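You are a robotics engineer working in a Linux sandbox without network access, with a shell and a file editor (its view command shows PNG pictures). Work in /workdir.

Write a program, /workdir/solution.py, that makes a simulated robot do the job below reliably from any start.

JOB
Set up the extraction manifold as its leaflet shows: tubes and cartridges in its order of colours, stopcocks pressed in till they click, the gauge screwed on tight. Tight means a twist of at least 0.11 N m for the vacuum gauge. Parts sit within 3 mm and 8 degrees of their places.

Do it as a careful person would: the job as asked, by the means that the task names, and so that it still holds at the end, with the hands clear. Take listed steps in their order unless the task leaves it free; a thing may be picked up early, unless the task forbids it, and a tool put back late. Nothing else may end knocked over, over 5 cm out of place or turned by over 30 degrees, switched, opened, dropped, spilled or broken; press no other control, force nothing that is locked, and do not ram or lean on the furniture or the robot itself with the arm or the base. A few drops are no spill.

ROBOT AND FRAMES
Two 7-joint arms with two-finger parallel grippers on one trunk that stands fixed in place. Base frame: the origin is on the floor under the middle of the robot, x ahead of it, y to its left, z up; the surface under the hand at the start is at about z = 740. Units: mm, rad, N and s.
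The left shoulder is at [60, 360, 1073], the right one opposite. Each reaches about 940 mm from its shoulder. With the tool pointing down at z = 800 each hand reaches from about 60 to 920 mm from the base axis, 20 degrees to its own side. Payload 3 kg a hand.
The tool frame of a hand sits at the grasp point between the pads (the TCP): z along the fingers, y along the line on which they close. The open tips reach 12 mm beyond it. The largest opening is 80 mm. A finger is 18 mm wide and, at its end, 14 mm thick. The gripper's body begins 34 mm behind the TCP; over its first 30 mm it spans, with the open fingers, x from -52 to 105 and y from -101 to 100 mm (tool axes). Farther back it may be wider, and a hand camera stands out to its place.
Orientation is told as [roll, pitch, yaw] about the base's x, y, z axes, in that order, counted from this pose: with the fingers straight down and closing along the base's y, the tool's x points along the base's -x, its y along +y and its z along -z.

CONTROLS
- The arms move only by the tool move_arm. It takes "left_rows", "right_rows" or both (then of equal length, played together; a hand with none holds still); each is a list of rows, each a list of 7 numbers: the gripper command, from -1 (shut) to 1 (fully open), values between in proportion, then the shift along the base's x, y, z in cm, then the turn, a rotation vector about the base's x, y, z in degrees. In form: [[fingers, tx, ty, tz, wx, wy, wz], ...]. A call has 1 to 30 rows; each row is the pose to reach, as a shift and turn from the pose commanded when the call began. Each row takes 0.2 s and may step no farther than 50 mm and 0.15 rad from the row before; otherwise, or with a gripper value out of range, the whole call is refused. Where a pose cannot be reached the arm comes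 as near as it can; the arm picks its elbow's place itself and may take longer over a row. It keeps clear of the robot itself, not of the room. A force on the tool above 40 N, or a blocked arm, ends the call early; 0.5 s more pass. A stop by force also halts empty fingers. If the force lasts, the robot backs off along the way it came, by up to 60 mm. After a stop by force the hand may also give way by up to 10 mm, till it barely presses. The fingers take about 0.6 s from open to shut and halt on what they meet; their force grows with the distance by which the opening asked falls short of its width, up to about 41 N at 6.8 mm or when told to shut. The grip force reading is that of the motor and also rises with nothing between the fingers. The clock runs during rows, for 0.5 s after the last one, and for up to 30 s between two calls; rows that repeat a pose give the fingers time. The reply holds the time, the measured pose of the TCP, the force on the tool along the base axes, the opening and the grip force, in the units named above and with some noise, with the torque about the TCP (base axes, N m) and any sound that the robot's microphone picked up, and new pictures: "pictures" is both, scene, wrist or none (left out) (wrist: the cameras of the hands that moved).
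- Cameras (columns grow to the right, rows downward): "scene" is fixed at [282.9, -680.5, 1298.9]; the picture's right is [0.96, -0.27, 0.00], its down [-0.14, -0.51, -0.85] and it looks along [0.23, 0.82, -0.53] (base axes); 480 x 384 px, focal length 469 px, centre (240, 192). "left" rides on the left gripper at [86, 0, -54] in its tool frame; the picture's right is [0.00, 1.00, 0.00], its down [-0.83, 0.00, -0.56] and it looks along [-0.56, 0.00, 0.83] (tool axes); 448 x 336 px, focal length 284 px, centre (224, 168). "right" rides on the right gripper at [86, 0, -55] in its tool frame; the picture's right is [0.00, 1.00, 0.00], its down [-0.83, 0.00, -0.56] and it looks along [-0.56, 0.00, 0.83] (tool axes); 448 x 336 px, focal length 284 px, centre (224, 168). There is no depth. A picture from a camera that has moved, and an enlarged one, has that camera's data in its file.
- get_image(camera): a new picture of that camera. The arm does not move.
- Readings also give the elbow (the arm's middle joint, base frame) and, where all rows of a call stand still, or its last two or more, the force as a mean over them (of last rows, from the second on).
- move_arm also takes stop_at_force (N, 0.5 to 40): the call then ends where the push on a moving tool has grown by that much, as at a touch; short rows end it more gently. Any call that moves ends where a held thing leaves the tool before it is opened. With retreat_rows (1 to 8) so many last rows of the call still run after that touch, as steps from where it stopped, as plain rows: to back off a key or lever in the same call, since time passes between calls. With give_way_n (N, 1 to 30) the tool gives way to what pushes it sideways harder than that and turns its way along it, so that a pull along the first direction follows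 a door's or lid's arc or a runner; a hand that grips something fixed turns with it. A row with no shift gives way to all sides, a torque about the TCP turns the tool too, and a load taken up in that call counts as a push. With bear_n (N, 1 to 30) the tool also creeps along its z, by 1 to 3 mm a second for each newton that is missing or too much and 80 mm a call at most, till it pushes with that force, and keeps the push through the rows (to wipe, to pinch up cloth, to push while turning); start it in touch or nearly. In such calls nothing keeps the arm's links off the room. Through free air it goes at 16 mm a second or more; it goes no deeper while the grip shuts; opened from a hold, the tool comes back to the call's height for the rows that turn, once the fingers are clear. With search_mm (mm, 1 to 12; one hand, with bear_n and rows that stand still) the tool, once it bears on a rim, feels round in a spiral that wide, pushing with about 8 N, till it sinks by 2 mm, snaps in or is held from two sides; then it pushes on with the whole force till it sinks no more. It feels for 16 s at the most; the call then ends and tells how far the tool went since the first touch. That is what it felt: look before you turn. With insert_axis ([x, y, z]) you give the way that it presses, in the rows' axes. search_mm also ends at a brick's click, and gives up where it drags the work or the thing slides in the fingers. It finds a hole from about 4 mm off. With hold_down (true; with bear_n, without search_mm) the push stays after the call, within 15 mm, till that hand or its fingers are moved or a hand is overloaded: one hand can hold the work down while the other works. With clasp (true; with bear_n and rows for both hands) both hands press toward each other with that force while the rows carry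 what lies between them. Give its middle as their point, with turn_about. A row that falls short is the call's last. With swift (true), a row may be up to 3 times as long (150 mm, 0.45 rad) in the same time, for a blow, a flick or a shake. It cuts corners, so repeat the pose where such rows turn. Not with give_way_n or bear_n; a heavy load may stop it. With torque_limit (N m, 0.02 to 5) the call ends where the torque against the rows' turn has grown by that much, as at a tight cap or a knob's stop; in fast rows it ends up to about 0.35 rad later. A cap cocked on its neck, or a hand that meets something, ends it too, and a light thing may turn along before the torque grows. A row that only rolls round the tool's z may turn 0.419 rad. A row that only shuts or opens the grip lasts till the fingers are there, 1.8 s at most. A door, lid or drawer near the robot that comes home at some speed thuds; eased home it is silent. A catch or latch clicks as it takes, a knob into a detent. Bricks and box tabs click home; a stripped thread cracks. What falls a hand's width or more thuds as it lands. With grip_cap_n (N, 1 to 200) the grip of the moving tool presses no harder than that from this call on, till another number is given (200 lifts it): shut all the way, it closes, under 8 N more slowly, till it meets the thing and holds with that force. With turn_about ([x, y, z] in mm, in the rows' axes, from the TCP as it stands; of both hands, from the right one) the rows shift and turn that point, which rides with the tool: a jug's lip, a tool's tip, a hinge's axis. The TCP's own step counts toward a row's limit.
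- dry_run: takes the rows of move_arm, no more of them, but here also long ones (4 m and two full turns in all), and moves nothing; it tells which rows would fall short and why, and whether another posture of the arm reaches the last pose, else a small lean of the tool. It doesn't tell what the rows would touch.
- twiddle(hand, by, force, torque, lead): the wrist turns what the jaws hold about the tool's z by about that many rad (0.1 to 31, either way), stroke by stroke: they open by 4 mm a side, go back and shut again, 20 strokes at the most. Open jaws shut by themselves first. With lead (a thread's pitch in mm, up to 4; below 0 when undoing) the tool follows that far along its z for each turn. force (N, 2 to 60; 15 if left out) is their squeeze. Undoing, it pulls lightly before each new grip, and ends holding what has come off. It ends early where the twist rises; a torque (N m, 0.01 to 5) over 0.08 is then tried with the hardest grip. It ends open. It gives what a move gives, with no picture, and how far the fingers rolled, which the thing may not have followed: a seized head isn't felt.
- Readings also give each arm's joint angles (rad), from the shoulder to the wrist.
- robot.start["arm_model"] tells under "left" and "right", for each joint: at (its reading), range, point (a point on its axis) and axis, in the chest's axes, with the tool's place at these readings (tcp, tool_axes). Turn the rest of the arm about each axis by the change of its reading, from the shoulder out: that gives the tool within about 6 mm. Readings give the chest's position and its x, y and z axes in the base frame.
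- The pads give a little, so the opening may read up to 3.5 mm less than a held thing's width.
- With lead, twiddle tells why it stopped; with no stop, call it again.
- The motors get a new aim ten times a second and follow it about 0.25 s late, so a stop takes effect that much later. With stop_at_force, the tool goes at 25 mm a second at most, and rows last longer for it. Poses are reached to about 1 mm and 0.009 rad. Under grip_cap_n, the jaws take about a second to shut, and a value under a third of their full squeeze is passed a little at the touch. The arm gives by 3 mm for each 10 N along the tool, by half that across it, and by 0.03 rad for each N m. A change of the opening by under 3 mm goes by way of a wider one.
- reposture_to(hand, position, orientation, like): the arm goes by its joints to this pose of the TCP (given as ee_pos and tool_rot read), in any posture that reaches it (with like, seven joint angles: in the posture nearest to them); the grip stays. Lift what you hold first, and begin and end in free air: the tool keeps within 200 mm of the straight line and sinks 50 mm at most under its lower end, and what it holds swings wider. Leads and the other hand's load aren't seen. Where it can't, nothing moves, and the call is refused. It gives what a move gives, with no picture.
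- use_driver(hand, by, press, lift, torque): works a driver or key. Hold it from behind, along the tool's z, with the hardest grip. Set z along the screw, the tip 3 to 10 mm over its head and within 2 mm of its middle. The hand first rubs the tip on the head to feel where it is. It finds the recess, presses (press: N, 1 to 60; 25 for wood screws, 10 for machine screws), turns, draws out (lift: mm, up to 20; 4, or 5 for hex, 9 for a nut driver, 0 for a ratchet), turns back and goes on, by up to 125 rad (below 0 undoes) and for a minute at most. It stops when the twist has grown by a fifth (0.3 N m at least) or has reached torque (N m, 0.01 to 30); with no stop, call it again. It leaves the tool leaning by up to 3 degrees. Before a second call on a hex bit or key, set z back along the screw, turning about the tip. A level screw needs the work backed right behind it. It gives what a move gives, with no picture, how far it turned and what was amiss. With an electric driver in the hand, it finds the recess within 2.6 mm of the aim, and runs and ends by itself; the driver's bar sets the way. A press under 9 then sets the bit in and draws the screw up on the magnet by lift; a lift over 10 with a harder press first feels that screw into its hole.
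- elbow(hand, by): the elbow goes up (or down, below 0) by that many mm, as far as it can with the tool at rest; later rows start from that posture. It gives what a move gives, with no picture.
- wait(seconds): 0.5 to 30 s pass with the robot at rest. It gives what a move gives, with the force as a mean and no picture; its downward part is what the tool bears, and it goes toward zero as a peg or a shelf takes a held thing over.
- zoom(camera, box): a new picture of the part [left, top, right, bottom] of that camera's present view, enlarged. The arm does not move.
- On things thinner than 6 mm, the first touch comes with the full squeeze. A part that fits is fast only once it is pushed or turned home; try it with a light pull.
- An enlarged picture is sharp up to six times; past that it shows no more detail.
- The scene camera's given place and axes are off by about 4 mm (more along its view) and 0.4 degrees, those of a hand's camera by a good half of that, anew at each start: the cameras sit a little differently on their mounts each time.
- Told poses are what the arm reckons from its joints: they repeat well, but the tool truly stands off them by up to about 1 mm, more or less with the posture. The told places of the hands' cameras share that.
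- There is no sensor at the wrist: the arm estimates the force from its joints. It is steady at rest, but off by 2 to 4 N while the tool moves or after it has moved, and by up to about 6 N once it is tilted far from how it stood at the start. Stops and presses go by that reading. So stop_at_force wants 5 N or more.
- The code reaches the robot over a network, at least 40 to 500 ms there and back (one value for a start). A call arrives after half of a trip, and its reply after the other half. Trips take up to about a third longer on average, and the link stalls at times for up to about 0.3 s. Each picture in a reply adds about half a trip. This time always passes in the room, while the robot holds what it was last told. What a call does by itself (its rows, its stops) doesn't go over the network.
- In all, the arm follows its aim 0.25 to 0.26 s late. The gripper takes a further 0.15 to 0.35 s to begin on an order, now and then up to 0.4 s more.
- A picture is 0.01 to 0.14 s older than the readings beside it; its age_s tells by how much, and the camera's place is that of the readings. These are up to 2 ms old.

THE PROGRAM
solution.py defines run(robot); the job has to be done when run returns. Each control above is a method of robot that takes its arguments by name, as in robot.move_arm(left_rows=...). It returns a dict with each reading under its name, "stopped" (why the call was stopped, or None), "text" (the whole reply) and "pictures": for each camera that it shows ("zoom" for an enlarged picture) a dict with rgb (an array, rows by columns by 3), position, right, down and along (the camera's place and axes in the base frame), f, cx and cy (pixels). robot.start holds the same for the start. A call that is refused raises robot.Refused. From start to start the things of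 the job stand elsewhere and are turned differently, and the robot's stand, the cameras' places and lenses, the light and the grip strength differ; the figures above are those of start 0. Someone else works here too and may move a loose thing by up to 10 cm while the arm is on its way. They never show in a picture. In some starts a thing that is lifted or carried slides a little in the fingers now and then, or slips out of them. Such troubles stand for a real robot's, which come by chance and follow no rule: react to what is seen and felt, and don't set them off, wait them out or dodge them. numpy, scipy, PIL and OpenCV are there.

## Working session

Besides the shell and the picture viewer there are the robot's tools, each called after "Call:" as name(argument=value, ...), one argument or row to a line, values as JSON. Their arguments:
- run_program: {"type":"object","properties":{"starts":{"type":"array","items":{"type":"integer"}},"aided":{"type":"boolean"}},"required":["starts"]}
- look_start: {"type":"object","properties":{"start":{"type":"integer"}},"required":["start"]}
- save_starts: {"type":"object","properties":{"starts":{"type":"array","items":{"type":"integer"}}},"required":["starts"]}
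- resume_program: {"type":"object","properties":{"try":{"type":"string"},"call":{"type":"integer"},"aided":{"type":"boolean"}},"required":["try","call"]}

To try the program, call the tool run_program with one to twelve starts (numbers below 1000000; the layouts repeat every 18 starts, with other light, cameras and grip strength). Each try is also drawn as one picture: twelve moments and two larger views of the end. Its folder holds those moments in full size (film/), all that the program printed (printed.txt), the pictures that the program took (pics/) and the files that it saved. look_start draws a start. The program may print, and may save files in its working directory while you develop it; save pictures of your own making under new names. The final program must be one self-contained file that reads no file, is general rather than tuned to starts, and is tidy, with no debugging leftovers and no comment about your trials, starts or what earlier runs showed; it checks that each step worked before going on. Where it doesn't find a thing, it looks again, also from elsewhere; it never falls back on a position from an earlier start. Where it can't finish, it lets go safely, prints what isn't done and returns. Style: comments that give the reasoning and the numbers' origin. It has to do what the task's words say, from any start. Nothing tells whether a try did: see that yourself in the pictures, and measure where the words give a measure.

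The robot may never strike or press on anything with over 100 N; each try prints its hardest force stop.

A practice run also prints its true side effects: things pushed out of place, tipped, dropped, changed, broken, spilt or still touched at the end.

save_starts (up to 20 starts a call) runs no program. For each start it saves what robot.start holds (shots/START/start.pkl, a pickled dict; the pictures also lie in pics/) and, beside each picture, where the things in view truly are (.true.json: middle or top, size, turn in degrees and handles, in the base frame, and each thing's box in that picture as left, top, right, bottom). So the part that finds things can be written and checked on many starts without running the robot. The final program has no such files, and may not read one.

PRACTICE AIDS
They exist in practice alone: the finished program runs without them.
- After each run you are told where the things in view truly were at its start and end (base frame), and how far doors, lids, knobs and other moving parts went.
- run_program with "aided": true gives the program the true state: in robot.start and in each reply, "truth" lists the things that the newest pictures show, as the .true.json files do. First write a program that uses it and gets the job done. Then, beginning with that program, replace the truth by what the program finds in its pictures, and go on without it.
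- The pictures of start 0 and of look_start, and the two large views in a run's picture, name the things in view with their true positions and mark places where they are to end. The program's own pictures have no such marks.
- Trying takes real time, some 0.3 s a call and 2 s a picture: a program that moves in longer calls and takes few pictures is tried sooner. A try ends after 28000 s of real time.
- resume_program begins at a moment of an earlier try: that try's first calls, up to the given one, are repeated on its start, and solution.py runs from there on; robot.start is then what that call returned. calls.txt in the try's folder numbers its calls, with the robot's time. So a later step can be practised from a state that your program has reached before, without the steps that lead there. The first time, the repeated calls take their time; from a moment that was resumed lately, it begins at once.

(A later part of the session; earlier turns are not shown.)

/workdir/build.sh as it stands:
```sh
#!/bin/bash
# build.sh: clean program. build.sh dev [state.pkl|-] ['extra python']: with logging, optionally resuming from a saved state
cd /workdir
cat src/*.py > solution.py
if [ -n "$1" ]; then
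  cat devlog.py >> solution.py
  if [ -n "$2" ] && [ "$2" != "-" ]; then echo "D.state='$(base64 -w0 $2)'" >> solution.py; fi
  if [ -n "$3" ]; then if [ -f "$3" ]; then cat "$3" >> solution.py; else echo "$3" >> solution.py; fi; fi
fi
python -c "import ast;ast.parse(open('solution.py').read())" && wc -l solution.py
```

```bash
cd /workdir && sed -n 1300,1660p solution.py
```

```text
    def soar(self, arm):
        arm.move(pose((*arm.tool[:2, 3], max(arm.tool[2, 3], HIGH)), arm.tool[:3, :3]))

    def retire(self, arm):
        """Takes the tool to its waiting place; if the joints are wound up for that, then by a swing in free air."""
        waiting = pose((330, 560 * arm.side, HIGH), DOWN)
        if not self.glide(arm, waiting):
            self.soar(arm)
            arm.swing(waiting, arm.solve([waiting])[0][0])
        arm.lift_elbow()

    def go(self, arm, goal, opening=None):
        """On a long, low way the elbow may sink till a joint is at its end. Then the arm starts afresh, higher up."""
        if self.glide(arm, goal, opening):
            return
        self.retire(arm)
        self.glide(arm, shifted(goal, 200 * Z), opening)
        arm.lift_elbow()
        if not self.glide(arm, goal, opening):
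            arm.balked.append(goal)
            raise Trouble(f'the {arm.name} hand cannot get where it should')

    def park(self, arm):
        if arm not in self.parked:
            self.retire(arm)
            self.parked.add(arm)

    def travel(self, arm, goal, opening=None):
        for other in self.arms:
            if other is not arm:
                self.park(other)
        self.parked.discard(arm)
        self.go(arm, goal, opening)
        arm.lift_elbow()

    def handiest(self, tools, room):
        """The arm that takes one of these tool poses most easily, and that pose."""
        costs = np.array([strain(arm, tools, room) + [arm.off(tool) / 200 for tool in tools] for arm in self.arms])
        if not np.isfinite(costs).any():
            raise OutOfReach('no hand can get there')
        which, k = np.unravel_index(costs.argmin(), costs.shape)
        return self.arms[which], tools[k]

    def vantage(self, point, distance, way=-Z):
        """Takes a camera to look at a point along that way; if something is in the hand's way, then leaning
        forward from it or from farther off. Returns its arm."""
        room, points = self.bench.room(), np.concatenate([HAND, finger_skin(80)])
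        for farther, lean in itertools.product((0, 80, 160), (0, 0.25, 0.5)):
            along = unit(way + lean * X)
            tools = spun(pose(point - (distance + farther) * along, axes(along, Y)), 30) @ inverse(MOUNT)
            with suppress(OutOfReach):
                arm, tool = self.handiest(tools[room.relief(20).rise(tools, points) < 0], room)
                self.travel(arm, tool)
                return arm
        raise OutOfReach('no hand can get there to look')


# --------------------------------------------------------------------------------------------------
# Finding things and measuring them
# --------------------------------------------------------------------------------------------------

# How far a guess may be off, along and about x, y and z: on known level ground, and on any other.
LEVEL, UNEVEN = (5, 5, 0.3, 0.1, 0.1, 3), (5, 5, 3, 1.5, 1.5, 3)
SEEN = 0.25             # a thing that is there has steps under 0.3 to 0.9 of its edges, bare ground under 0.1
# The yaws at which a larger thing is looked for, and a score between those of true and of false finds.
SEARCHES = {'lid': (range(0, 180, 5), 0.55), 'carrier': (range(0, 180, 5), 0.45), 'gauge': ((0,), 0.75)}
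# Places to look down on, in the tray's frame. The first two see nearly all of the bench; the others
# see what the tank and the racks hide from those, and the edges.
LOOKOUTS = [(-60, -300, 0), (60, 40, 0), (110, -230, 0), (-170, -90, 0), (-130, 200, 0), (-60, -500, 0), (0, -150, 0)]
SIDES = unit([(0.1, 0.3, -1), (0.1, -0.3, -1)])         # two ways of looking, 33 degrees apart


def around(points, reach):
    """The corners of level squares round the points."""
    corners = reach * np.array(list(itertools.product((-1, 1), (-1, 1), (0,))))
    return (np.reshape(points, (-1, 1, 3)) + corners).reshape(-1, 3)


class Eyes:
    def __init__(self, bench, mover):
        self.bench, self.mover = bench, mover

    def survey(self):
        """Finds the tray, the tank, the leaflet with its colours, and as many of the parts as can be seen."""
        bench = self.bench
        for ahead in (520, 640, 420):
            if self.overview(ahead):
                break
        else:
            raise Trouble('the tray with the tank is not to be seen')
        bench.home = bench.berth = bench.tank.T
        self.read_leaflet()
        self.sort_tubes()
        self.look_for(bench.parts)

    def overview(self, ahead):
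        """Both cameras look straight down from half a metre over the table, side by side."""
        bench, arms, pictures = self.bench, self.mover.arms, []
        for arm in arms:
            self.mover.go(arm, pose((ahead, 40 + 240 * arm.side, 1260), axes(-Z, Y)) @ inverse(MOUNT), 80)
            pictures.append(arm.picture())
            if not arm.calibrate([arm.lens, pictures[-1]]):
                return False
        views = [arm.view(picture) for arm, picture in zip(arms, pictures)]
        guesses = [pose((ahead + 80, 80, TABLE + TRAY_DEPTH), about(Z, yaw)) for yaw in range(-30, 31, 3)]
        score, guess = search(TRAY, guesses, views, (250, 300, 0), 7)[0]
        if score < 0.3:
            return False
        bench.tray.T = fit(TRAY, guess, views, 10, LEVEL)[0]
        for thing in (bench.lid, bench.carrier, bench.gauge):
            self.spot(thing, views, carry(bench.tray.T, (-40, 0, 0)), (300, 450, 0))
        # The cartridge block and the lid are white, which tells each camera's colour cast.
        whites = carry(bench.tray.T, [(-35 + x, -261 + y, 30) for x in (-12, 0, 12) for y in (-42, 0, 42)])
        if bench.lid.T is not None:
            whites = np.r_[whites, carry(bench.lid.T, [(x, y, LID_TOP) for x in (-30, 30) for y in (-80, -50, 50, 80)])]
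        for arm, view in zip(arms, views):
            if view.shows(whites).any():
                arm.white = np.median(sample(view.rgb, view.pixels(whites[view.shows(whites)])), 0)
        bench.tank.T = bench.tray.T
        return self.measure(bench.tank, [arm.view(picture) for arm, picture in zip(arms, pictures)], True)

    def read_leaflet(self):
        bench = self.bench
        for aside in (0, -90, 90):
            # It leans behind the tray, and is looked at nearly square on.
            arm = self.mover.vantage(carry(bench.tray.T, (215, aside, 105)), 460, unit((0.75, 0, -0.65)))
            view = arm.look()
            guesses = [bench.tray.T @ pose((190, 0, -TRAY_DEPTH), about(Z, yaw)) for yaw in range(-20, 21, 2)]
            score, guess = search(LEAFLET, guesses, [view], (110, 300, 0), 5)[0]
            if score < 0.3:
                continue
            bench.leaflet.T = fit(LEAFLET, guess, [view], 8, LEVEL)[0]
            drawn, paper = [carry(bench.leaflet.T, tube) for tube in DRAWN_TUBES], carry(bench.leaflet.T, BARE_PAPER)
            view = arm.look(around([*drawn[0], *drawn[-1], *paper], 30))
            bench.order = colour_order([view.at(tube) - np.median(view.at(paper), 0) for tube in drawn])
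            if bench.order:
                return
        raise Trouble("the leaflet's colours cannot be read")

    def sort_tubes(self):
        """Tells the tubes in their rack apart by their labels, seen from above and in front."""
        bench = self.bench
        feet = carry(bench.tray.T, RACK_PLACES)
        for back in (120, 220, 170):
            view = self.mover.vantage(feet.mean(0) - back * X, 400).look()
            fronts = feet + 8 * unit((view.eye - feet) * (1, 1, 0))
            order = colour_order([view.at(front + np.arange(60, 92, 4)[:, None] * Z) for front in fronts])
            if order:
                for tube in bench.tubes:
                    tube.T = pose(feet[order.index(tube.colour)], bench.tray.T[:3, :3])
                return
        raise Trouble('the four tubes are not in their rack')

    def look_for(self, things):
        """Looks round until the place of each is known: first where one was last, then everywhere."""
        for thing in things:
            if thing.T is None and thing.from_hole:         # it may have slipped back in
                thing.T, thing.source = thing.source, None
                if not self.present(thing):
                    thing.T = None
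        lost = [thing for thing in things if thing.T is None and thing.last is not None]
        lookouts = carry(self.bench.tray.T, LOOKOUTS)
        for thing in lost:
            self.track(thing, [thing.last])
        for point in (*(thing.last for thing in lost), *lookouts):
            if any(thing.T is None for thing in things):
                for glimpse in self.scan(point, 400):
                    if any(thing.T is None for thing in things) and self.vacant(glimpse):
                        self.scan(glimpse, 280)
        for thing in lost:
            self.track(thing, lookouts[:3])
            if thing.T is not None and thing.kind in ('lid', 'carrier'):
                self.examine(thing, thing.middle)

    def find(self, *things):
        self.look_for(things)
        for thing in things:
            if thing.T is None:
                raise Trouble(f'the {thing.name} is nowhere to be seen')

    def vacant(self, point, margin=6, but=None):
        """Whether no known part accounts for what is seen at this point."""
        return all(solid.distance(point) > margin
                   for part in self.bench.parts if part is not but for solid in part.solids())

    def credible(self, thing, T, share, views):
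        """Whether a fit is close, and is neither of another part nor of the brass valve, whose edges would pass
        for those of a stopcock behind it."""
        middle = carry(T, thing.core + np.arange(-9, 10, 2)[:, None] * Z)
        behind = all(view.shows(middle, self.bench.tank.solids()[1:]).sum() < 2 for view in views)
        return share > SEEN + 0.05 and not behind and self.vacant(carry(T, thing.core), 3, thing)

    def scan(self, place, distance):
        """Looks down on a place for every part that is not known. Returns where some show only in part."""
        bench, glimpses = self.bench, []
        try:
            arm = self.mover.vantage(np.r_[place[:2], bench.ground(place)], distance)
        except OutOfReach:
            return []
        view = arm.look()
        for thing in (bench.lid, bench.carrier, bench.gauge):
            if thing.T is None and not thing.placed:
                self.spot(thing, [view], view.point(view.centre, TABLE + TRAY_DEPTH), (250, 250, 0))
        # Stopcocks come last: by then the ends of the cartridges, which are beige too, are accounted for.
        for alike in (*([part] for part in bench.cartridges + bench.tubes), bench.stopcocks):
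            missing = [part for part in alike if part.T is None and not part.placed]
            reach = 55 if alike[0].colour else 30
            for point in self.suspects(missing[0], view) if missing else ():
                if not view.shows(around(point, reach / 2)).all():
                    glimpses.append(point)
                elif missing and self.vacant(point) and self.locate(missing[0], arm.look(around(point, reach)), point):
                    missing.pop(0)
        return glimpses

    def spot(self, thing, views, middle, span):
        """Searches wide pictures for one of the larger things."""
        yaws, least = SEARCHES[thing.kind]
        guesses = [pose(middle, self.bench.tray.T[:3, :3] @ about(Z, yaw)) for yaw in yaws]
        score, guess = search(thing.shape, guesses, views, span, 5)[0]
        if score > least:
            guess[2, 3] = self.bench.ground(guess[:3, 3])
            thing.T = guess
            if not self.measure(thing, views):
                thing.T = None

    def suspects(self, part, view):
        """The places in a wide picture that have the part's colour and, roughly, its outline."""
        bench = self.bench
        for floor in (TABLE + 4, bench.ground(bench.lid.middle)) if bench.lid.placed else (TABLE + 4,):
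            points = spots(view, part.colour or part.kind, floor + 8, bench.room([part]).solids)
            within = np.abs(carry(inverse(bench.tray.T), points) - (-30, -50, 0)) < (330, 560, np.inf)
            for point in points[within.all(1) & (np.abs(bench.ground(points) - floor) < 8)][:12]:
                if search(part.shape, bench.lying_poses(part, point), [view], (16, 16, 0), 2.7)[0][0] > 0.2:
                    yield point

    def track(self, part, places):
        """Looks for a lost slender part round these places. It need not have come to lie flat."""
        for place in places:
            with suppress(OutOfReach):
                for point in self.sightings(part, place)[:4] if part.T is None and part.slender else ():
                    if self.examine(part, point):
                        return

    def sightings(self, part, place):
        """Spots of the part's colour round a place, seen from two sides, which tells how high they are."""
        bench, kind = self.bench, part.colour or part.kind
        place = np.r_[place[:2], bench.ground(place)]
        first, second = (self.mover.vantage(place, 360, way).look() for way in SIDES)
        amount, points = colour_map(second, kind, place[2]), []
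        for spot in spots(first, kind, place[2])[:20]:
            sight = first.point(first.pixels(spot), np.arange(TABLE + 5, TABLE + 200, 2)[:, None])
            amounts = sample(amount, second.pixels(sight))
            point = np.median(sight[amounts >= 0.9 * amounts.max()], 0)
            if amounts.max() > 0.8 and all(solid.distance(point) > 6 for solid in bench.coloured()):
                points.append(point)
        return points

    def examine(self, thing, point):
        """Fits a thing near this point from two sides, however it leans. Returns whether it is there."""
        bench, fits = self.bench, []
        reach = {'stopcock': 25, 'cartridge': 45, 'tube': 55}.get(thing.kind, 110)
        outer = around([point - reach / 2 * Z, point + reach / 2 * Z], reach)
        try:
            views = [self.mover.vantage(point, 180 + reach, way).look(outer) for way in SIDES]
        except OutOfReach:
            return False
        guesses = [pose(point - R @ thing.core, R) for R in thing.attitudes()]
        span = (10, 10, 0) if thing.kind == 'stopcock' else (12, 12, 15)
        guesses = [T for _, T in search(thing.shape, guesses, views, span, 2.5)[:8]]
        if thing.slender:           # its middle looks the same from both ends
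            guesses += [T @ pose(2 * thing.core, about(X, 180)) for T in guesses[:3]]
        screens = bench.room([thing, bench.tank]).solids
        for T in guesses:
            for near in (8, 4):
                T, share = fit(thing.shape, T, views, near, (5, 5, 5, 8, 8, 25), T[:3, :3], screens, thing.core)
            fits.append((T, share))
        T, share = max(fits, key=lambda hit: hit[1])
        found = self.credible(thing, T, share, views)
        if found:
            flat = bench.resting(thing, T) if thing.slender else T
            thing.T, thing.propped = T, angle(T[:3, 2], flat[:3, 2]) > 8 or T[2, 3] > flat[2, 3] + 4
        return found

    def settle(self, part, guess, view):
        """The best fit of a lying part from a rough guess, and its share. On the tray's rim it may lie tipped."""
        bench, screens, fits = self.bench, self.bench.room([part]).solids, []
        # It goes along the line of sight to the height at which it would rest there.
        found = carry(guess, part.core)
        middle = view.point(view.pixels(found), carry(bench.resting(part, guess), part.core)[2])
        guess = bench.resting(part, shifted(guess, middle - found))
        level, basis = bench.level(around(carry(guess, part.skin), 4)), axes(Z, guess[:3, 2])
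        spread = (4, 4, 0.5, 5, 1, 6) if level else (4, 4, 1.5, 20, 5, 6)
        for tip in (0,) if level else (0, -8, 8, -16, 16):
            T = nudged(guess, np.r_[0, 0, 0, tip * basis[:, 1]], middle)
            for reach in (6, 3):
                T, share = fit(part.shape, T, [view], reach, spread, basis, screens, part.core)
            # A fit that reaches into another thing by more than the 1.5 mm that the two may be off is less likely.
            depth = -min(solid.distance(carry(T, part.skin)).min() for solid in screens)
            fits.append((T, share - abs(tip) / 1000 - np.clip(depth - 1.5, 0, 3) / 30))
        return max(fits, key=lambda hit: hit[1])

    def locate(self, part, view, point):
        """Fits a lying part near this point, whichever way it lies. Returns whether it is there.

        Its middle looks the same from both ends, so the best find is set against itself turned round.
        """
        guess = search(part.shape, self.bench.lying_poses(part, point), [view], (18, 18, 0), 2)[0][1]
        first = self.settle(part, guess, view)
        second = self.settle(part, first[0] @ pose(2 * part.core, about(X, 180)), view)
        T, share = max(first, second, key=lambda hit: hit[1])
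        found = self.credible(part, T, share, [view])
        if found:
            part.T = T
        return found

    def measure(self, thing, views, afar=False):
        """Fits a thing anew, within some 8 mm of where it was. Returns whether it is there.

        The tank shows too faintly to be told from other things except as a whole; so only from afar is it
        looked for farther off, and it is never given up for lost.
        """
        bench = self.bench
        if thing.slender and not (thing.upright or thing.propped):
            return self.locate(thing, views[0], thing.middle)
        span, most = (100, 15) if afar and thing is bench.tank else (8, 6)
        turns = {'stopcock': range(-30, 31, 6), 'tank': range(-most, most + 1, 3), 'lid': range(-6, 7, 3),
                 'carrier': range(-6, 7, 3)}.get(thing.kind, (0,))
        shape, clear = thing.shape, [thing]
        if thing is bench.tank and bench.lid.placed:
            shape, clear = CLOSED_TANK, [thing, bench.lid]
        elif thing.placed and thing.kind in ('carrier', 'tube'):            # those show through the glass
            clear.append(bench.tank)
        guesses = [thing.T @ pose(R=about(Z, turn)) for turn in turns]
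        guess = search(shape, guesses, views, (span, span, 0), 2 + span // 50)[0][1]
        # Its height is known, unless it reaches onto the tray's rim or has yet to be shown to sit right down.
        level = thing.kind != 'cartridge' and thing.upright and (
            thing.placed or thing is bench.tank or bench.level(thing.points(3)))
        T, share = fit(shape, guess, views, 4, LEVEL if level else UNEVEN, screens=bench.room(clear).solids)
        if share > SEEN and thing is bench.tank:
            bench.stand_tank(T)
        elif share > SEEN:
            thing.T = T
        return share > SEEN

    def measure_tray(self):
        """It lies loose on the table. A new fit counts if it is farther off than two cameras disagree."""
        tray, racks = self.bench.tray, (-35, -230, 0)
        views = [self.mover.vantage(carry(tray.T, racks), 400).look()]
        guess = search(TRAY, [tray.T], views, (30, 30, 0), 3)[0][1]
        T, share = fit(TRAY, guess, views, 6, LEVEL, pivot=racks)
        if share > SEEN and np.linalg.norm(carry(T - tray.T, racks)[:2]) > 3:
            self.bench.lay_tray(T)

    def present(self, thing, arm=None):
        """Measures a thing from where this arm is, and failing that, from two other places."""
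        points = thing.points(12 if thing.upright else 22)
        if arm and self.measure(thing, [arm.look(points)]):
            return True
        ways = (0, 0, -1), (0.4, 0, -0.9)
        if thing.slender and thing.upright:         # only from the side does it show that it stands
            ways = (0.8, 0, -0.6), (0, 0, -1) if thing.kind == 'tube' else (0.6, 0.35, -0.7)
```

```bash
cd /workdir && sed -n 1660,2000p solution.py
```

```text
            ways = (0.8, 0, -0.6), (0, 0, -1) if thing.kind == 'tube' else (0.6, 0.35, -0.7)
        elif thing is self.bench.tank and self.bench.lid.placed:        # from above, the lid would hide the valve
            ways = (0.3, 0.5, -0.8), (0.6, 0.3, -0.75)
        lookers = (self.mover.vantage(thing.middle, 200 if thing.slender else 320, unit(way)) for way in ways)
        return any(self.measure(thing, [looker.look(points)], True) for looker in lookers)

    def inspect(self, thing, arm=None):
        if not self.present(thing, arm):
            if thing is not self.bench.tank:
                thing.lose()
            raise Trouble(f'the {thing.name} is not where it should be')

    def doubt(self, thing):
        """After the fingers have not found a thing as it was seen. The long edges of a lid or carrier
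        that has been pushed lengthwise still fit where they were, so the larger things are looked for anew."""
        if thing.kind in SEARCHES:
            thing.lose()
        else:
            self.measure_tray()
            self.inspect(thing)

    def measure_grip(self, arm, socket=None):
        """Fits the held thing in the hand, where it lies square between the pads but may have slid.

        The stopcock that it is to go into is fitted in the same picture, so that the errors of arm
        and camera drop out of the way from one to the other. Returns whether the held thing was made out.
        """
        thing, fits = arm.load, []
        shape = HELD_LID if thing.kind == 'lid' else thing.shape
        view = arm.look(np.concatenate([part.points(6) for part in (thing, socket) if part]))
        basis = axes(thing.T[:3, 2], np.cross(arm.tool[:3, 1], thing.T[:3, 2]))
        pads = carry(inverse(arm.grip), 3.35 * Z)
        for reach, slide, swing in ((2, 1.5, 3), (7, 4, 8)):
            spread = (slide, 0.4, slide, 0.7, swing, 15 if thing.kind == 'stopcock' else 0.7)
            fits.append(fit(shape, thing.T, [view], reach, spread, basis, pivot=pads, rounds=4))
        # The far-reaching fit may be drawn to edges behind the thing, so it counts only if it is clearly better.
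        T, share = fits[fits[1][1] > max(fits[0][1] + 0.09, SEEN)]
        if share > SEEN:
            thing.T, arm.grip = T, inverse(arm.tool) @ T
        if socket:          # the picture tells least about how far away it is
            T, found = fit(socket.shape, socket.T, [view], 3, (0.8, 2, 1, 0.1, 0.1, 3), axes(Z, view.camera[:3, 2]),
                           self.bench.room([socket, self.bench.lid]).solids, rounds=4)
            socket.T = T if found > SEEN else socket.T
        return share > SEEN


# --------------------------------------------------------------------------------------------------
# Single acts: picking a thing up, putting it into its place, laying it elsewhere
# --------------------------------------------------------------------------------------------------

# Where a thing is tried until it goes in, in mm ahead and aside of its aim as the camera sees it. The
# narrowest sockets take a tip that is 1.5 mm off, so tries that lie 2.1 mm apart leave nothing out.
PROBES = [0 * X, 0 * X] + [2.1 * about(Z, turn) @ X for turn in (0, 180, 60, 240, 120, 300)] + [
    3.7 * about(Z, turn) @ X for turn in (0, 180, 30, 210, 150, 330, 90, 270)]


class Seat:
    """The poses in which a thing may be put, and the stopcock that they are on, if any. `entry` tells how
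    far over them the thing can first meet a rim, and `end` to where it is lowered: under them, if it is to bear."""

    def __init__(self, poses_, entry, end=-3.0, force=8.0, socket=None, leeway=None):
        self.poses, self.entry, self.end, self.force = np.reshape(poses_, (-1, 4, 4)), entry, end, force
        self.socket = socket
        self.sunk = entry > 100         # in the tank, which the relief takes for solid
        # It is in when it has gone half way or, where it is not to bear, as far as it was meant to.
        self.leeway = leeway or (12 if self.sunk else end + 1.5 if end > 0 else entry / 2)


class Plan:
    def __init__(self, cost=np.inf, arm=None, grasp=None, place=None):
        self.cost, self.arm, self.grasp, self.place = cost, arm, grasp, place


def way_out(thing, grip):
    """How the opened hand leaves a thing before it rises, in the tool frame.

    A cartridge's flange is wider than the opened pads, so they first back off it sideways.
    """
    axis = grip[:3, 2]
    return -26 * unit(Z - axis * axis[2]) * (thing.kind == 'cartridge')


class Hands:
    def __init__(self, bench, mover, eyes):
        self.bench, self.mover, self.eyes = bench, mover, eyes
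        self.seed = 0                   # of the random grasps; a new one after each trouble

    def grasps(self, thing, seat, room):
        """The ways to take a thing as it lies or stands now: for putting it on the seat, if there is one."""
        if not thing.slender or thing.upright and thing.kind in HOLDS:
            return roomy(room, top_grasps(thing))
        grasps = lying_grasps(thing, seat is not None, room, self.seed)
        if seat and thing.kind == 'stopcock' and not self.bench.level(thing.points(2)):
            grasps.costs = grasps.costs + 4         # on the rim its height is too uncertain for so short a hold
        return grasps

    def plan(self, thing, seat=None, arm=None, room=None):
        """The best arm, grasp and pose on the seat. If an arm is given, it is over the thing already."""
        room, best = room or self.bench.room([thing]), Plan()
        grasps = self.grasps(thing, seat, room)
        ranks = grasps.ranks()
        if seat:            # each then takes long to weigh, so the dearer ones are thinned out to some 80
            ranks = ranks[np.diff(np.floor(15 * np.log(1 + np.arange(len(ranks) + 1)))) > 0]
        for start, hand in itertools.product(range(0, len(ranks), 90), [arm] if arm else self.mover.arms):
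            lot = grasps[ranks[start:start + 90]]
            if lot.costs[0] > best.cost - (1 if start else 0):
                break
            costs = lot.costs + strain(hand, lot.tools, room)
            if arm:
                costs += [arm.off(pose(arm.tool[:3, 3], tool[:3, :3])) / 30 for tool in lot.tools]
            for k in np.argsort(costs)[:40]:
                if costs[k] > best.cost - 0.2 or costs[k] == np.inf:
                    break
                extra, place = self.best_place(hand, thing, lot[k:k + 1], seat, room) if seat else (0, None)
                if costs[k] + extra < best.cost:
                    best = Plan(costs[k] + extra, hand, lot[k:k + 1], place)
        return best

    def best_place(self, arm, thing, grasp, seat, room):
        """The cost of the easiest of the seat's poses for a thing so held, and that pose."""
        grip, tips = grasp.grips[0], finger_skin(grasp.shut[0] + 6)
        tools, out = seat.poses @ inverse(grip), way_out(thing, grip)
        free = room.relief(4).rise(tools, np.r_[HAND, HAND + out]) < 0
        if not seat.sunk:
            free &= room.relief(1.5).rise(tools, np.r_[tips, tips + out / 2, tips + out]) < 0
        if not free.any():
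            return np.inf, None
        costs = strain(arm, tools[free], room)
        if out.any():
            costs = np.maximum(costs, strain(arm, tools[free] @ pose(out), room))
        if not seat.sunk:
            costs += 2 * (room.relief(5).rise(tools[free], np.r_[tips, tips + out]) > 0)
        return costs.min(), seat.poses[free][costs.argmin()]

    def take(self, thing, seat=None):
        """Shuts a hand on a thing. Returns the arm and the pose that the thing is to have on the seat."""
        plan = self.plan(thing, seat)
        if not plan.arm:            # in a tight spot it takes a close look to find the way in
            self.eyes.inspect(thing)
            plan = self.plan(thing, seat)
        if not plan.arm:
            raise Trouble(f'no hand has room to take the {thing.name}')
        arm = plan.arm
        self.mover.travel(arm, shifted(plan.grasp.tools[0], (60 if thing.slender else 90) * Z), plan.grasp.widths[0])
        # Someone may have moved it while the hand was on its way.
        self.eyes.inspect(thing, arm)
        plan = self.plan(thing, seat, arm)
        if not plan.arm:
            raise Trouble(f'the {arm.name} hand has no room to take the {thing.name}')
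        tool, width = plan.grasp.tools[0], plan.grasp.shut[0]
        self.mover.travel(arm, shifted(tool, 40 * Z), plan.grasp.widths[0])
        arm.move(shifted(tool, 24 * Z), step=9) or arm.move(tool, step=4, stop_at_force=9)
        if arm.tool[2, 3] > tool[2, 3] + 2.5:           # a touch nearer than that is only the ground
            arm.move(shifted(arm.tool, 45 * Z), step=15)
            self.eyes.doubt(thing)
            raise Trouble(f'the fingers met something on their way down to the {thing.name}')
        # Tubes are of thin glass. A part that is held by its two ends must not sink into a pad with its tip.
        endwise = thing.slender and abs(thing.T[:3, 2] @ tool[:3, 1]) > 0.9
        squeeze = 15 if endwise else 20 if thing.kind == 'tube' else 200
        jammed = arm.move(arm.tool if arm.reply['stopped'] else tool, opening=0, hold=3, grip_cap_n=squeeze)
        if jammed or arm.gap < width - 5:           # the pads give by up to 3.5 mm
            arm.move(arm.tool, opening=max(width, arm.gap) + 4, hold=2)
            arm.move(shifted(arm.tool, 45 * Z), step=15)
            self.eyes.doubt(thing)
            raise Trouble(f'the fingers missed the {thing.name}')
        if arm.gap < width + 3:         # the pads have squared and centred it
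            arm.grip = shifted(plan.grasp.grips[0], carry(inverse(arm.tool), tool[:3, 3]) * (1, 0, 1))
        else:
            arm.grip = inverse(arm.tool) @ thing.T
        return arm, plan.place

    def pick(self, thing, seat=None):
        """Takes a thing and lifts it."""
        arm, place = self.take(thing, seat)
        arm.load, thing.source, thing.propped = thing, arm.tool @ arm.grip, False
        if thing.kind == 'stopcock' and thing.from_hole:
            # Should it have snapped in, it would take the lid along; a twist of 5 degrees frees it.
            arm.move(nudged(arm.tool, np.r_[0.5 * Z, 11 * Z], thing.middle), hold=1)
        # A wedged part would tip the tray at 18 N. A first stop may be only the fingers leaving the ground.
        down = arm.tool
        if all(arm.move(shifted(down, 45 * Z), step=5, stop_at_force=12) for _ in range(2)):
            arm.move(down, step=2)
            self.let_go(arm)
            self.eyes.doubt(thing)
            raise Trouble(f'the {thing.name} did not come up')
        return arm, place

    def lower(self, arm, place, force, step):
        """Lowers the held thing toward a pose until it bears with that force."""
        return arm.move(place @ inverse(arm.grip), step=step, stop_at_force=force)

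    def insert(self, arm, place, seat):
        """Brings the held thing to its pose on the seat, feeling about for the way in where it meets a rim."""
        thing, height = arm.load, seat.entry + 3
        if not self.eyes.measure_grip(arm):
            raise Trouble(f'the {thing.name} does not sit square in the fingers')
        self.mover.travel(arm, shifted(place, (seat.entry + 12) * Z) @ inverse(arm.grip))
        self.eyes.measure_grip(arm, seat.socket)            # it may have slid on the way
        if seat.socket:
            place = pose(carry(seat.socket.T, 25 * Z), place[:3, :3])
        facing, grip = axes(Z, (arm.tool @ arm.mount)[:3, 2]), arm.grip
        for aside in PROBES:
            aim = shifted(place, facing @ aside)
            arm.move(shifted(aim, height * Z) @ inverse(arm.grip), step=8, hold=1)
            self.lower(arm, shifted(aim, seat.end * Z), seat.force, 3.5 if seat.sunk else 1.5)
            short = (thing.T - place)[2, 3]
            if short < seat.leeway:
                return
            height = max(short, min(seat.entry, short + 5)) + 4
            arm.move(shifted(arm.tool, (height - short) * Z))
            # The rim may have shifted it. Fits that built on one another would creep along the line of sight.
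            arm.grip, thing.T = grip, arm.tool @ grip
            self.eyes.measure_grip(arm)
        raise Trouble(f'the {thing.name} does not go in')

    def let_go(self, arm, rise=60, out=(0, 0, 0)):
        """Opens by 3 mm a side or a little more, and leaves the thing where it is."""
        arm.load = None
        arm.move(arm.tool, opening=max(arm.gap, 15) + 7, hold=2)
        away = arm.tool @ pose(out)
        arm.move(away, shifted(away, 20 * Z), step=10)
        arm.move(shifted(away, rise * Z))

    def put(self, arm, place, seat, rise=60):
        """Inserts the held thing, lets go of it, and looks whether it has stayed."""
        thing = arm.load
        self.insert(arm, place, seat)
        self.let_go(arm, rise, way_out(thing, arm.grip))
        self.check(thing, place, arm)

    def check(self, thing, place, arm=None):
        """Looks whether a thing is at its place. One in a narrow socket can only be turned in it, and the tank's
        walls leave the carrier less play than the two may be measured off by."""
        thing.T, thing.source, thing.placed = place, None, True
        for looker in (arm, None):
            self.eyes.inspect(thing, looker)
            off = 0 if thing.kind in ('stopcock', 'cartridge', 'carrier') else np.linalg.norm((thing.T - place)[:3, 3])
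            if off < 3.5 and (thing.kind != 'stopcock' or angle(thing.T[:3, 0], place[:3, 0]) < 6):
                return
        thing.placed = False
        raise Trouble(f'the {thing.name} is off its place')

    def set_down(self, arm, place):
        thing = arm.load
        self.mover.travel(arm, shifted(place, 16 * Z) @ inverse(arm.grip))
        self.lower(arm, place, 8, 3)
        self.let_go(arm)
        if not thing.slender:           # it has dropped flat on its foot
            thing.T = flat(thing.T, self.bench.ground(thing.middle))

    def press(self, top):
        """Presses down on a point with the ends of the fingers, at 12 N."""
        arm, tool = self.mover.handiest(spun(pose(top + 16 * Z, DOWN), 30), self.bench.room())
        self.mover.travel(arm, shifted(tool, 10 * Z), 4)
        arm.move(shifted(tool, -14 * Z), step=2, stop_at_force=12)
        arm.move(shifted(tool, 30 * Z), step=15)

    def clear_spot(self, arm, seat):
        """Where to lay the held part, and turned how, for a hand to take it from there to the seat with ease."""
        bench, part, hands = self.bench, arm.load, self.mover.arms
        room = bench.room([part], finished=True)
        grasps = self.grasps(part, seat, Room([], []))
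        grasp = grasps[[grasps.costs.argmin()]]
        now, later = inverse(arm.grip), inverse(grasp.grips[0])
        if part.slender:            # if it is held aslant, it will fall flat
            later = pose(part.core, part.T[:3, :3].T @ bench.resting(part, part.T)[:3, :3]) @ pose(-part.core) @ later
        onward = np.minimum([self.best_place(hand, part, grasp, seat, bench.room([part]))[0] for hand in hands], 20)
        # The tray, and the table for 180 mm on either side of it; the nearest places first.
        grid = np.stack(np.meshgrid(np.arange(-160, 81, 20), np.arange(-540, 521, 20), [0]), -1).reshape(-1, 3)
        places = carry(bench.tray.T, grid)
        places[:, 2] = bench.ground(places)
        places = places[np.argsort(np.linalg.norm(places - part.middle, axis=1))]
        held = np.r_[part.skin, carry(now, finger_skin(arm.gap + 8))]
        lowest = carry(part.T, held)[:, 2].min()
        for space, most in ((60, 3), (35, 8)):          # from all other things, and the strain that will do
            free = places[Relief([solid.grown(space) for solid in room.solids], 0).under(places) == 0]
            for lot in np.split(free, range(60, len(free), 60)):
                steps = [np.r_[(place - part.middle)[:2], place[2] + 1 - lowest, 0, 0, yaw]
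                         for place in lot for yaw in range(0, 360, 30)]
                drops = np.reshape([nudged(part.T, step, part.middle) for step in steps], (-1, 4, 4))
                drops = drops[room.relief(15, 0).rise(drops, held) < 0]
                # The ground must be level under it, and for as far as it may roll.
                drops = drops[bench.level(riding(drops, part.skin[::9])[..., None, :]
                                          + space / 4 * np.array([X, Y, -X, -Y]), (1, 2))]
                for tool in (now, later):
                    drops = drops[room.relief(15, 2).rise(drops @ tool, HAND) < 0]
                taking = [strain(hand, drops @ later, room) + cost for hand, cost in zip(hands, onward - onward.min())]
                costs = strain(arm, drops @ now, room) + np.min(taking, 0)
                if (costs < most).any():
                    return drops[(costs + np.linalg.norm(drops[:, :3, 3] - part.middle, axis=1) / 150).argmin()]
        raise Trouble(f'there is no clear spot for the {part.name}')

    def shift(self, part, seat=None):
        """Lays a part down elsewhere, and finds how it lies there. A port stands in for a seat not yet known."""
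        goal = {'gauge': (0, -143, 76), 'lid': (0, 0, TANK_TOP)}.get(part.kind, (0, PLACES[0], 170))
        arm, _ = self.pick(part)
        self.set_down(arm, self.clear_spot(arm, seat or Seat(spun(self.bench.home @ pose(goal), 30), 0)))
        point = part.middle
        if part.slender:            # it has rolled or swung as the pads let go
            arm = self.mover.vantage(point, 220)
            if not self.eyes.locate(part, arm.look(around(point, 60)), point):
                part.lose()
                raise Trouble(f'the {part.name} did not stay where it was laid')

    def drag(self, place):
        """Slides the tank lengthwise over the tray, with its lid and all that is on that.

        The pads sit between its wall and its valve, so they take it along even if they slip.
        """
        bench, tank = self.bench, self.bench.tank
        arm, tool = self.mover.handiest(np.array([tank.T @ PIPE_HOLD]), bench.room(bench.aboard()))
        for height in (200, 40):            # a hand that leans so far keeps its elbow up only if it comes in high
            self.mover.travel(arm, shifted(tool, height * Z), 30)
        held = not arm.move(tool, step=4, stop_at_force=9)
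        if held:
            arm.move(tool, opening=0, hold=3, grip_cap_n=200)
            held = 7 < arm.gap < 15
        if held:
            self.pull(arm, place @ PIPE_HOLD)
            bench.stand_tank(shifted(place, (arm.tool - place @ PIPE_HOLD)[:3, 3]))
        self.let_go(arm)
        self.eyes.inspect(tank)
        self.eyes.measure_tray()
        if apart(tank.T, place) > 10:
            raise Trouble('the tank did not follow the hand' if held else "the fingers missed the tank's pipe")

    def pull(self, arm, goal):
        """Flat on its feet the tank takes 18 N, and the tray may come along; with this end lifted, 10 N.

        Even that holds the arm back by 7 mm, so it is aimed on by what is missing, and then eased.
        """
        lead = 6 * Z
        stopped = arm.move(shifted(arm.tool, lead), shifted(goal, lead), step=14, hold=1)
        for _ in range(3):
            lag = (goal - arm.tool)[:3, 3] * (X + Y)
            if not stopped and 1.2 < np.linalg.norm(lag) < 12:
                stopped = arm.move(shifted(arm.tool, lag), hold=1)
                lead = lead + lag
        if not stopped:
            arm.move(shifted(arm.tool, -lead), step=3, hold=1)
```

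```bash
cd /workdir && sed -n 2000,2340p solution.py
```

```text
    def put_back(self, arm):
        """Returns the held thing to where it was taken; one that stood in a hole must find that again."""
        thing = arm.load
        if thing.from_hole and self.eyes.measure_grip(arm):
            self.insert(arm, thing.source, Seat(thing.source, *((30, 1) if thing.kind == 'tube' else (7.8, 3))))
            self.let_go(arm)
        else:
            self.set_down(arm, shifted(thing.source, Z))

    def recover(self):
        """After a trouble the hands come up, and are emptied."""
        self.seed += 1
        for arm in self.mover.arms:
            if arm not in self.mover.parked:
                if not arm.load and arm.opening == 0:
                    arm.move(arm.tool, opening=arm.gap + 7, hold=2)
                arm.move(shifted(arm.tool, 40 * Z), step=15)
                if arm.load:
                    self.put_back(arm)


# --------------------------------------------------------------------------------------------------
# The job, in the leaflet's order
# --------------------------------------------------------------------------------------------------

TRIES = 8               # of each step
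# Costs of plans. A plain grasp with room to spare costs 2; one with only 1.5 mm beside the fingers, 5 more.
EASY, SHIFTING = 6.0, 4.0


class Job:
    def __init__(self, robot):
        self.robot, self.bench = robot, Bench()
        self.mover = Mover(robot, self.bench)
        self.eyes = Eyes(self.bench, self.mover)
        self.hands = Hands(self.bench, self.mover, self.eyes)
        self.tight = False

    def attempt(self, step, *arguments):
        for again in range(TRIES):
            try:
                if again:
                    self.hands.recover()
                return step(*arguments)
            except Exception as trouble:            # a refused call or a failed fit is a trouble like any other
                print(f'Trouble: {trouble}.')
        raise Trouble(f'it went wrong {TRIES} times over')

    def do(self):
        """Goes through the leaflet's steps, and once more through those that the last look finds undone."""
        bench = self.bench
        self.eyes.survey()
        self.attempt(self.sink_carrier)
        for colour, y in zip(bench.order, PLACES):
            self.attempt(self.stand_tube, next(tube for tube in bench.tubes if tube.colour == colour), y)
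        self.attempt(self.close_lid)
        # The inner ports come first, while the hand can still get at them past the outer ones.
        inner_first = sorted(zip(bench.order, PLACES), key=lambda pair: abs(pair[1]))
        for _ in range(2):
            for colour, y in inner_first:
                if not self.stopcock_at(y):
                    self.attempt(self.press_stopcock, y)
            for colour, y in inner_first:
                cartridge = next(part for part in bench.cartridges if part.colour == colour)
                if not cartridge.placed:
                    self.attempt(self.plug_cartridge, cartridge, y)
            self.attempt(self.click_again)
            if not bench.gauge.placed:
                self.attempt(self.set_gauge)
                self.attempt(self.tighten_gauge)
            self.review()
            if not self.undone():
                break

    def fallen_in(self, thing, seat):
        """Finds the carrier or the lid. One that is nowhere about may have slipped straight into its place."""
        self.eyes.look_for([thing])
        if thing.T is None:
            self.hands.check(thing, seat.poses[0])
        return thing.placed

    def sink_carrier(self):
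        """It is held by its 14 mm post, and stands 11 mm up in the tank."""
        carrier, tank = self.bench.carrier, self.bench.tank
        self.eyes.inspect(tank)
        seat = Seat(spun(tank.T @ pose(11 * Z), 180), TANK_TOP - 11)
        if not self.fallen_in(carrier, seat):
            self.hands.put(*self.hands.pick(carrier, seat), seat, 110)

    def stand_tube(self, tube, y):
        """Only when they close across the tank do the fingers pass its rim. They let go 3 mm short."""
        carrier, hands = self.bench.carrier, self.hands
        self.eyes.find(tube)
        if not tube.upright:
            self.clear_round_tank()
            self.rack_tube(tube, BLOCK_PLACES)
        y *= np.sign(carrier.T[:3, 1] @ self.bench.tank.T[:3, 1])
        seat = Seat(spun(carrier.T @ pose((0, y, 3.6)), 180), TANK_TOP - 14.6, 3)
        if np.linalg.norm((tube.T - seat.poses[0])[:3, 3]) < 3.5:          # it has fallen into its own hole
            return hands.check(tube, seat.poses[0])
        if hands.plan(tube, seat).cost > EASY:
            self.rack_tube(tube, BLOCK_PLACES[:1])
        hands.put(*hands.pick(tube, seat), seat)

    def rack_tube(self, tube, holes):
        """Stands a tube in the empty block: one that has fallen, or one that the other hand must take over."""
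        tray = self.bench.tray.T
        seat = Seat([spun(tray @ pose(hole), 15) for hole in holes], 30, force=10)
        self.hands.put(*self.fetch([tube], seat), seat)
        tube.T, tube.placed = pose(tube.T[:3, 3], tray[:3, :3]), False

    def shift_cost(self, part, room=None):
        return self.hands.plan(part, room=room).cost

    def hemmed_in(self):
        """The parts that are hard to get at beside the built-up manifold. The hand is at ease 150 mm from it."""
        bench = self.bench
        parts = [part for part in bench.scattered() if part not in bench.aboard()]
        away = bench.aboard() if apart(bench.tank.T, bench.home) > 10 else []
        later = bench.room([*away, *parts, *[bench.lid] * (not bench.lid.placed)], finished=True)
        near = [part for part in parts if from_tank(bench.home, part.middle) < 150]
        return [part for part in near if self.shift_cost(part, later) > EASY]

    def clear_round_tank(self):
        """Shifts those parts, with the tank drawn away from them if need be, and brings the tank home again."""
        bench = self.bench
        self.eyes.look_for(bench.parts)
        for _ in bench.scattered():
            parts = self.hemmed_in()
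            if not parts:
                break
            self.free(min(parts, key=self.shift_cost), True)
        if apart(bench.tank.T, bench.home) > 10:
            self.move_tank(bench.home)

    def make_room(self, part):
        """Slides the tank away from a part. The tray lets it go 220 mm to the left, the racks 70 mm to the right."""
        bench, costs = self.bench, []
        room = bench.room(bench.aboard())
        bare = bench.room([*bench.aboard(), *bench.scattered()])
        places = np.array([bench.tank.T] + [bench.home @ pose(y * Y) for y in (220, 170, 120, -70)])
        for place in places:
            beside = Room(bare.solids + [solid.at(place) for solid in MANIFOLD_BULK], bare.floors)
            tools = np.linspace(bench.tank.T, place, 8) @ PIPE_HOLD
            efforts = [self.shift_cost(other) for other in self.in_way(place)]
            efforts.append(min(strain(arm, tools[-1:], room)[0] for arm in self.mover.arms) / 5)
            costs.append(self.shift_cost(part, beside) + sum(efforts))
            if (room.relief(4).rise(tools, HAND) > 0).any():
                costs[-1] = np.inf
        best = np.argmax(costs <= min(costs) + 1)           # the longer moves free other parts as well
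        if best:
            self.move_tank(places[best])

    def in_way(self, place):
        """The loose parts that are in the tank's way to this place."""
        bench, way = self.bench, (place - self.bench.tank.T)[:3, 3]
        return [part for part in bench.parts if part.T is not None and part not in bench.aboard()
                and swept(bench.tank.solids(), way, carry(part.T, part.skin))]

    def move_tank(self, place):
        """Moves the tank with all that is in it, after clearing its way."""
        bench = self.bench
        bench.berth = place
        for part in sorted(self.in_way(place), key=self.shift_cost):
            self.hands.shift(part)
        self.hands.drag(place)

    def free(self, part, movable=False, seat=None):
        """Shifts a part to a clear spot, and before it what keeps the hand from it: other parts, or the tank."""
        bench = self.bench
        for _ in range(4):
            cost = self.shift_cost(part)
            if cost < EASY:
                break
            near = {other: self.shift_cost(other) for other in bench.scattered()
                    if other is not part and np.linalg.norm(other.middle - part.middle) < 130}
            near = {other: effort + np.linalg.norm(other.middle - part.middle) / 50
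                    for other, effort in near.items() if effort < 2 * EASY}
            if near and self.shift_cost(part, bench.room([part, *near])) + 2 < cost:
                left = {other: min(self.shift_cost(part, bench.room([part, other])), 30) for other in near}
                self.hands.shift(min(near, key=lambda other: near[other] + left[other]))
            elif movable and self.shift_cost(part, bench.room([part, *near, *bench.aboard()])) + 2 < cost:
                self.make_room(part)
                movable = False
            else:
                break
        self.hands.shift(part, seat)

    def fetch(self, parts, seat):
        """Picks up the handiest of these lying parts so that it can be stood on the seat."""
        hands = self.hands
        costs = [hands.plan(part, seat).cost for part in parts]
        part = parts[int(np.argmin(costs))]
        if min(costs) > EASY + 2:
            shifts = [self.shift_cost(part) for part in parts]
            if min(costs) == np.inf or min(costs) > min(shifts) + SHIFTING:
                part = parts[int(np.argmin(shifts))]
                self.free(part, seat=seat)
        return hands.pick(part, seat)

    def close_lid(self):
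        lid, tank = self.bench.lid, self.bench.tank
        # With one edge caught on the rim, its middle stays half of the plug's depth too high.
        seat = Seat(spun(tank.T @ pose((TANK_TOP - PLUG) * Z), 180), PLUG, force=10, leeway=PLUG / 2 - 0.8)
        if not self.fallen_in(lid, seat):
            arm, place = self.hands.pick(lid, seat)
            self.hands.insert(arm, place, seat)
            self.hands.let_go(arm)
            self.hands.check(lid, place)

    def port(self, y):
        """Where a stopcock sits at this y of the tank, with its handle to the front as the leaflet shows."""
        lid, front = self.bench.lid.T, self.bench.tank.T[:3, 0]
        return lid @ pose(R=about(Z, 0 if lid[:3, 0] @ front > 0 else 180)) @ pose((0, y, LID_TOP), about(Z, 180))

    def stopcock_at(self, y):
        return next((part for part in self.bench.stopcocks
                     if part.placed and np.linalg.norm((part.T - self.port(y))[:3, 3]) < 10), None)

    def unclicked(self):
        """How many of the stopcocks in the lid have, by ear, not clicked in or come loose again."""
        return sum(part.placed for part in self.bench.stopcocks) - sum(arm.clicks for arm in self.mover.arms)

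    def press_stopcock(self, y):
        """Stands a stopcock loosely in an outer port, takes it anew from above, and presses it home.

        Once it has clicked it no longer turns, and the way it lay decides where its handle points in
        the first grasp. Let go 4 mm short, it drops into the port without a click.
        """
        bench, hands = self.bench, self.hands
        self.clear_round_tank()
        loose = [part for part in bench.stopcocks if part.T is not None and not part.placed]
        if not loose:
            raise Trouble('no loose stopcock is to be seen')
        stopcock = next((part for part in loose if part.upright), None)
        if not stopcock:
            outer = [self.port(end) for end in ((y,) if abs(y) == PLACES[0] else (PLACES[0], PLACES[-1]))]
            seat = Seat([spun(port, 15) for port in outer], 8.8, 4, 13)
            arm, place = self.fetch(loose, seat)
            stopcock = arm.load
            hands.insert(arm, place, seat)
            hands.let_go(arm)
            stopcock.T = shifted(place, Z)
        seat = Seat(self.port(y), 8.8, force=13)
        arm, place = hands.pick(stopcock, seat)
        clicks = arm.clicks
        hands.insert(arm, place, seat)
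        if arm.clicks == clicks:
            hands.lower(arm, shifted(stopcock.T, -6 * Z), 20, 1.5)
        hands.let_go(arm)
        hands.check(stopcock, place, arm)
        if self.unclicked() > 0:
            hands.press(carry(stopcock.T, 25 * Z))

    def plug_cartridge(self, cartridge, y):
        """Its tip goes 10 mm into the stopcock, till its shoulder bears."""
        self.eyes.find(cartridge)
        self.clear_round_tank()
        stopcock = self.stopcock_at(y)
        # Where it was seen and where the lid has its port are about equally sure, so their mean is surer than either.
        stopcock.T = shifted(stopcock.T, (self.port(y) - stopcock.T)[:3, 3] / 2)
        seat = Seat(spun(stopcock.T @ pose(25 * Z), 15), 9.8, force=14, socket=stopcock)
        self.hands.put(*self.fetch([cartridge], seat), seat)

    def click_again(self):
        """A push from the side can pop a stopcock out of its catch; one on its cartridge clicks it back in."""
        for cartridge in self.bench.cartridges:
            if self.unclicked() > 0:
                self.hands.press(carry(cartridge.T, 66 * Z))

    def set_gauge(self):
        """Its neck drops 6 mm over the valve's stud before the thread takes."""
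        gauge = self.bench.gauge
        self.eyes.find(gauge)
        self.clear_round_tank()
        seat = Seat(spun(self.bench.tank.T @ pose((0, -143, 76)), 15), 6)
        arm, place = self.fetch([gauge], seat)
        self.hands.put(arm, place, seat)

    def tighten_gauge(self):
        """Turns it 40 degrees at a time, which is all that the hand can swing beside the tank.

        The thread is 4 turns long. The pads slip at 0.3 N m, so 0.2 leaves a margin on either side.
        """
        gauge, room = self.bench.gauge, self.bench.room([self.bench.gauge])
        # The two ends of a stroke, with the camera away from the tank.
        ends = poses(carry(gauge.T, 34 * Z), self.bench.tank.T[:3, :3] @ turned('Z', (110, 70)) @ DOWN)
        arm = min(self.mover.arms, key=lambda hand: strain(hand, ends, room).sum())
        self.mover.travel(arm, shifted(ends[0], 50 * Z), 50)
        if arm.move(ends[0], step=5, stop_at_force=10, grip_cap_n=200):
            raise Trouble('the fingers met something on their way down to the gauge')
        stops = 0
        for stroke in range(60):
            arm.move(shifted(ends[0], -min(stroke / 9, 4) * Z), opening=48)
            arm.note(self.robot.twiddle(hand=arm.name, by=0.7, force=15, torque=0.2, lead=1))
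            stops = stops + 1 if 'rose to the torque' in (arm.reply['stopped'] or '') else 0
            if stops == 2:          # a second stroke confirms that it was the gauge that resisted
                break
        arm.move(shifted(arm.tool, 60 * Z), step=15, opening=50)
        self.tight = stops == 2
        if not self.tight:
            raise Trouble('the gauge does not come tight')

    def review(self):
        """Looks at the manifold from the front, for parts that later work has knocked off or raised."""
        bench = self.bench
        arm = self.mover.vantage(carry(bench.tank.T, 180 * Z), 280, unit((0.85, 0, -0.5)))
        for part in (*bench.stopcocks, *bench.cartridges):
            try:
                self.eyes.inspect(part, arm)
            except Trouble as trouble:
                print(f'Trouble: {trouble}.')
        for part in bench.cartridges:
            if part.placed and part.T[2, 3] > self.port(0)[2, 3] + 25 + 2.5:
                self.hands.press(carry(part.T, 66 * Z))

    def undone(self):
        return ([part.name for part in self.bench.parts if not part.placed]
                + ['clicking every stopcock in'] * (self.unclicked() > 0) + ['tightening the gauge'] * (not self.tight))

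    def withdraw(self):
        """Lays down what a hand still holds, and takes the hands up and clear."""
        for arm in self.mover.arms:
            try:
                if arm.load:
                    self.hands.set_down(arm, shifted(arm.load.source, Z))
                self.mover.soar(arm)
            except (Trouble, self.robot.Refused) as trouble:
                print(f'Trouble: {trouble}.')


def run(robot):
    job = Job(robot)
    try:
        job.do()
    except Exception as trouble:
        print(f'Stopping: {trouble}.')
    job.withdraw()
    print(f'Not done: {", ".join(job.undone())}.' if job.undone() else 'The manifold is set up.')
```

```bash
cd /workdir && cp -r src src_040 && (timeout 500 python3 sim.py 7 2>&1 | tail -30); ./build.sh; md5sum solution.py; cp solution.py solution_040.py
```

```text
7 [600. 158.] ok cpu 205 t 806 sR8 ~sR3 sR2 ~sL5 sL3 ~sR5 sR3 cL2 cR5 ~cR2 cL3 cR6 gaugL4
2339 solution.py
146d7d3b6db5e0813c8dd8b6250ab626  solution.py
```

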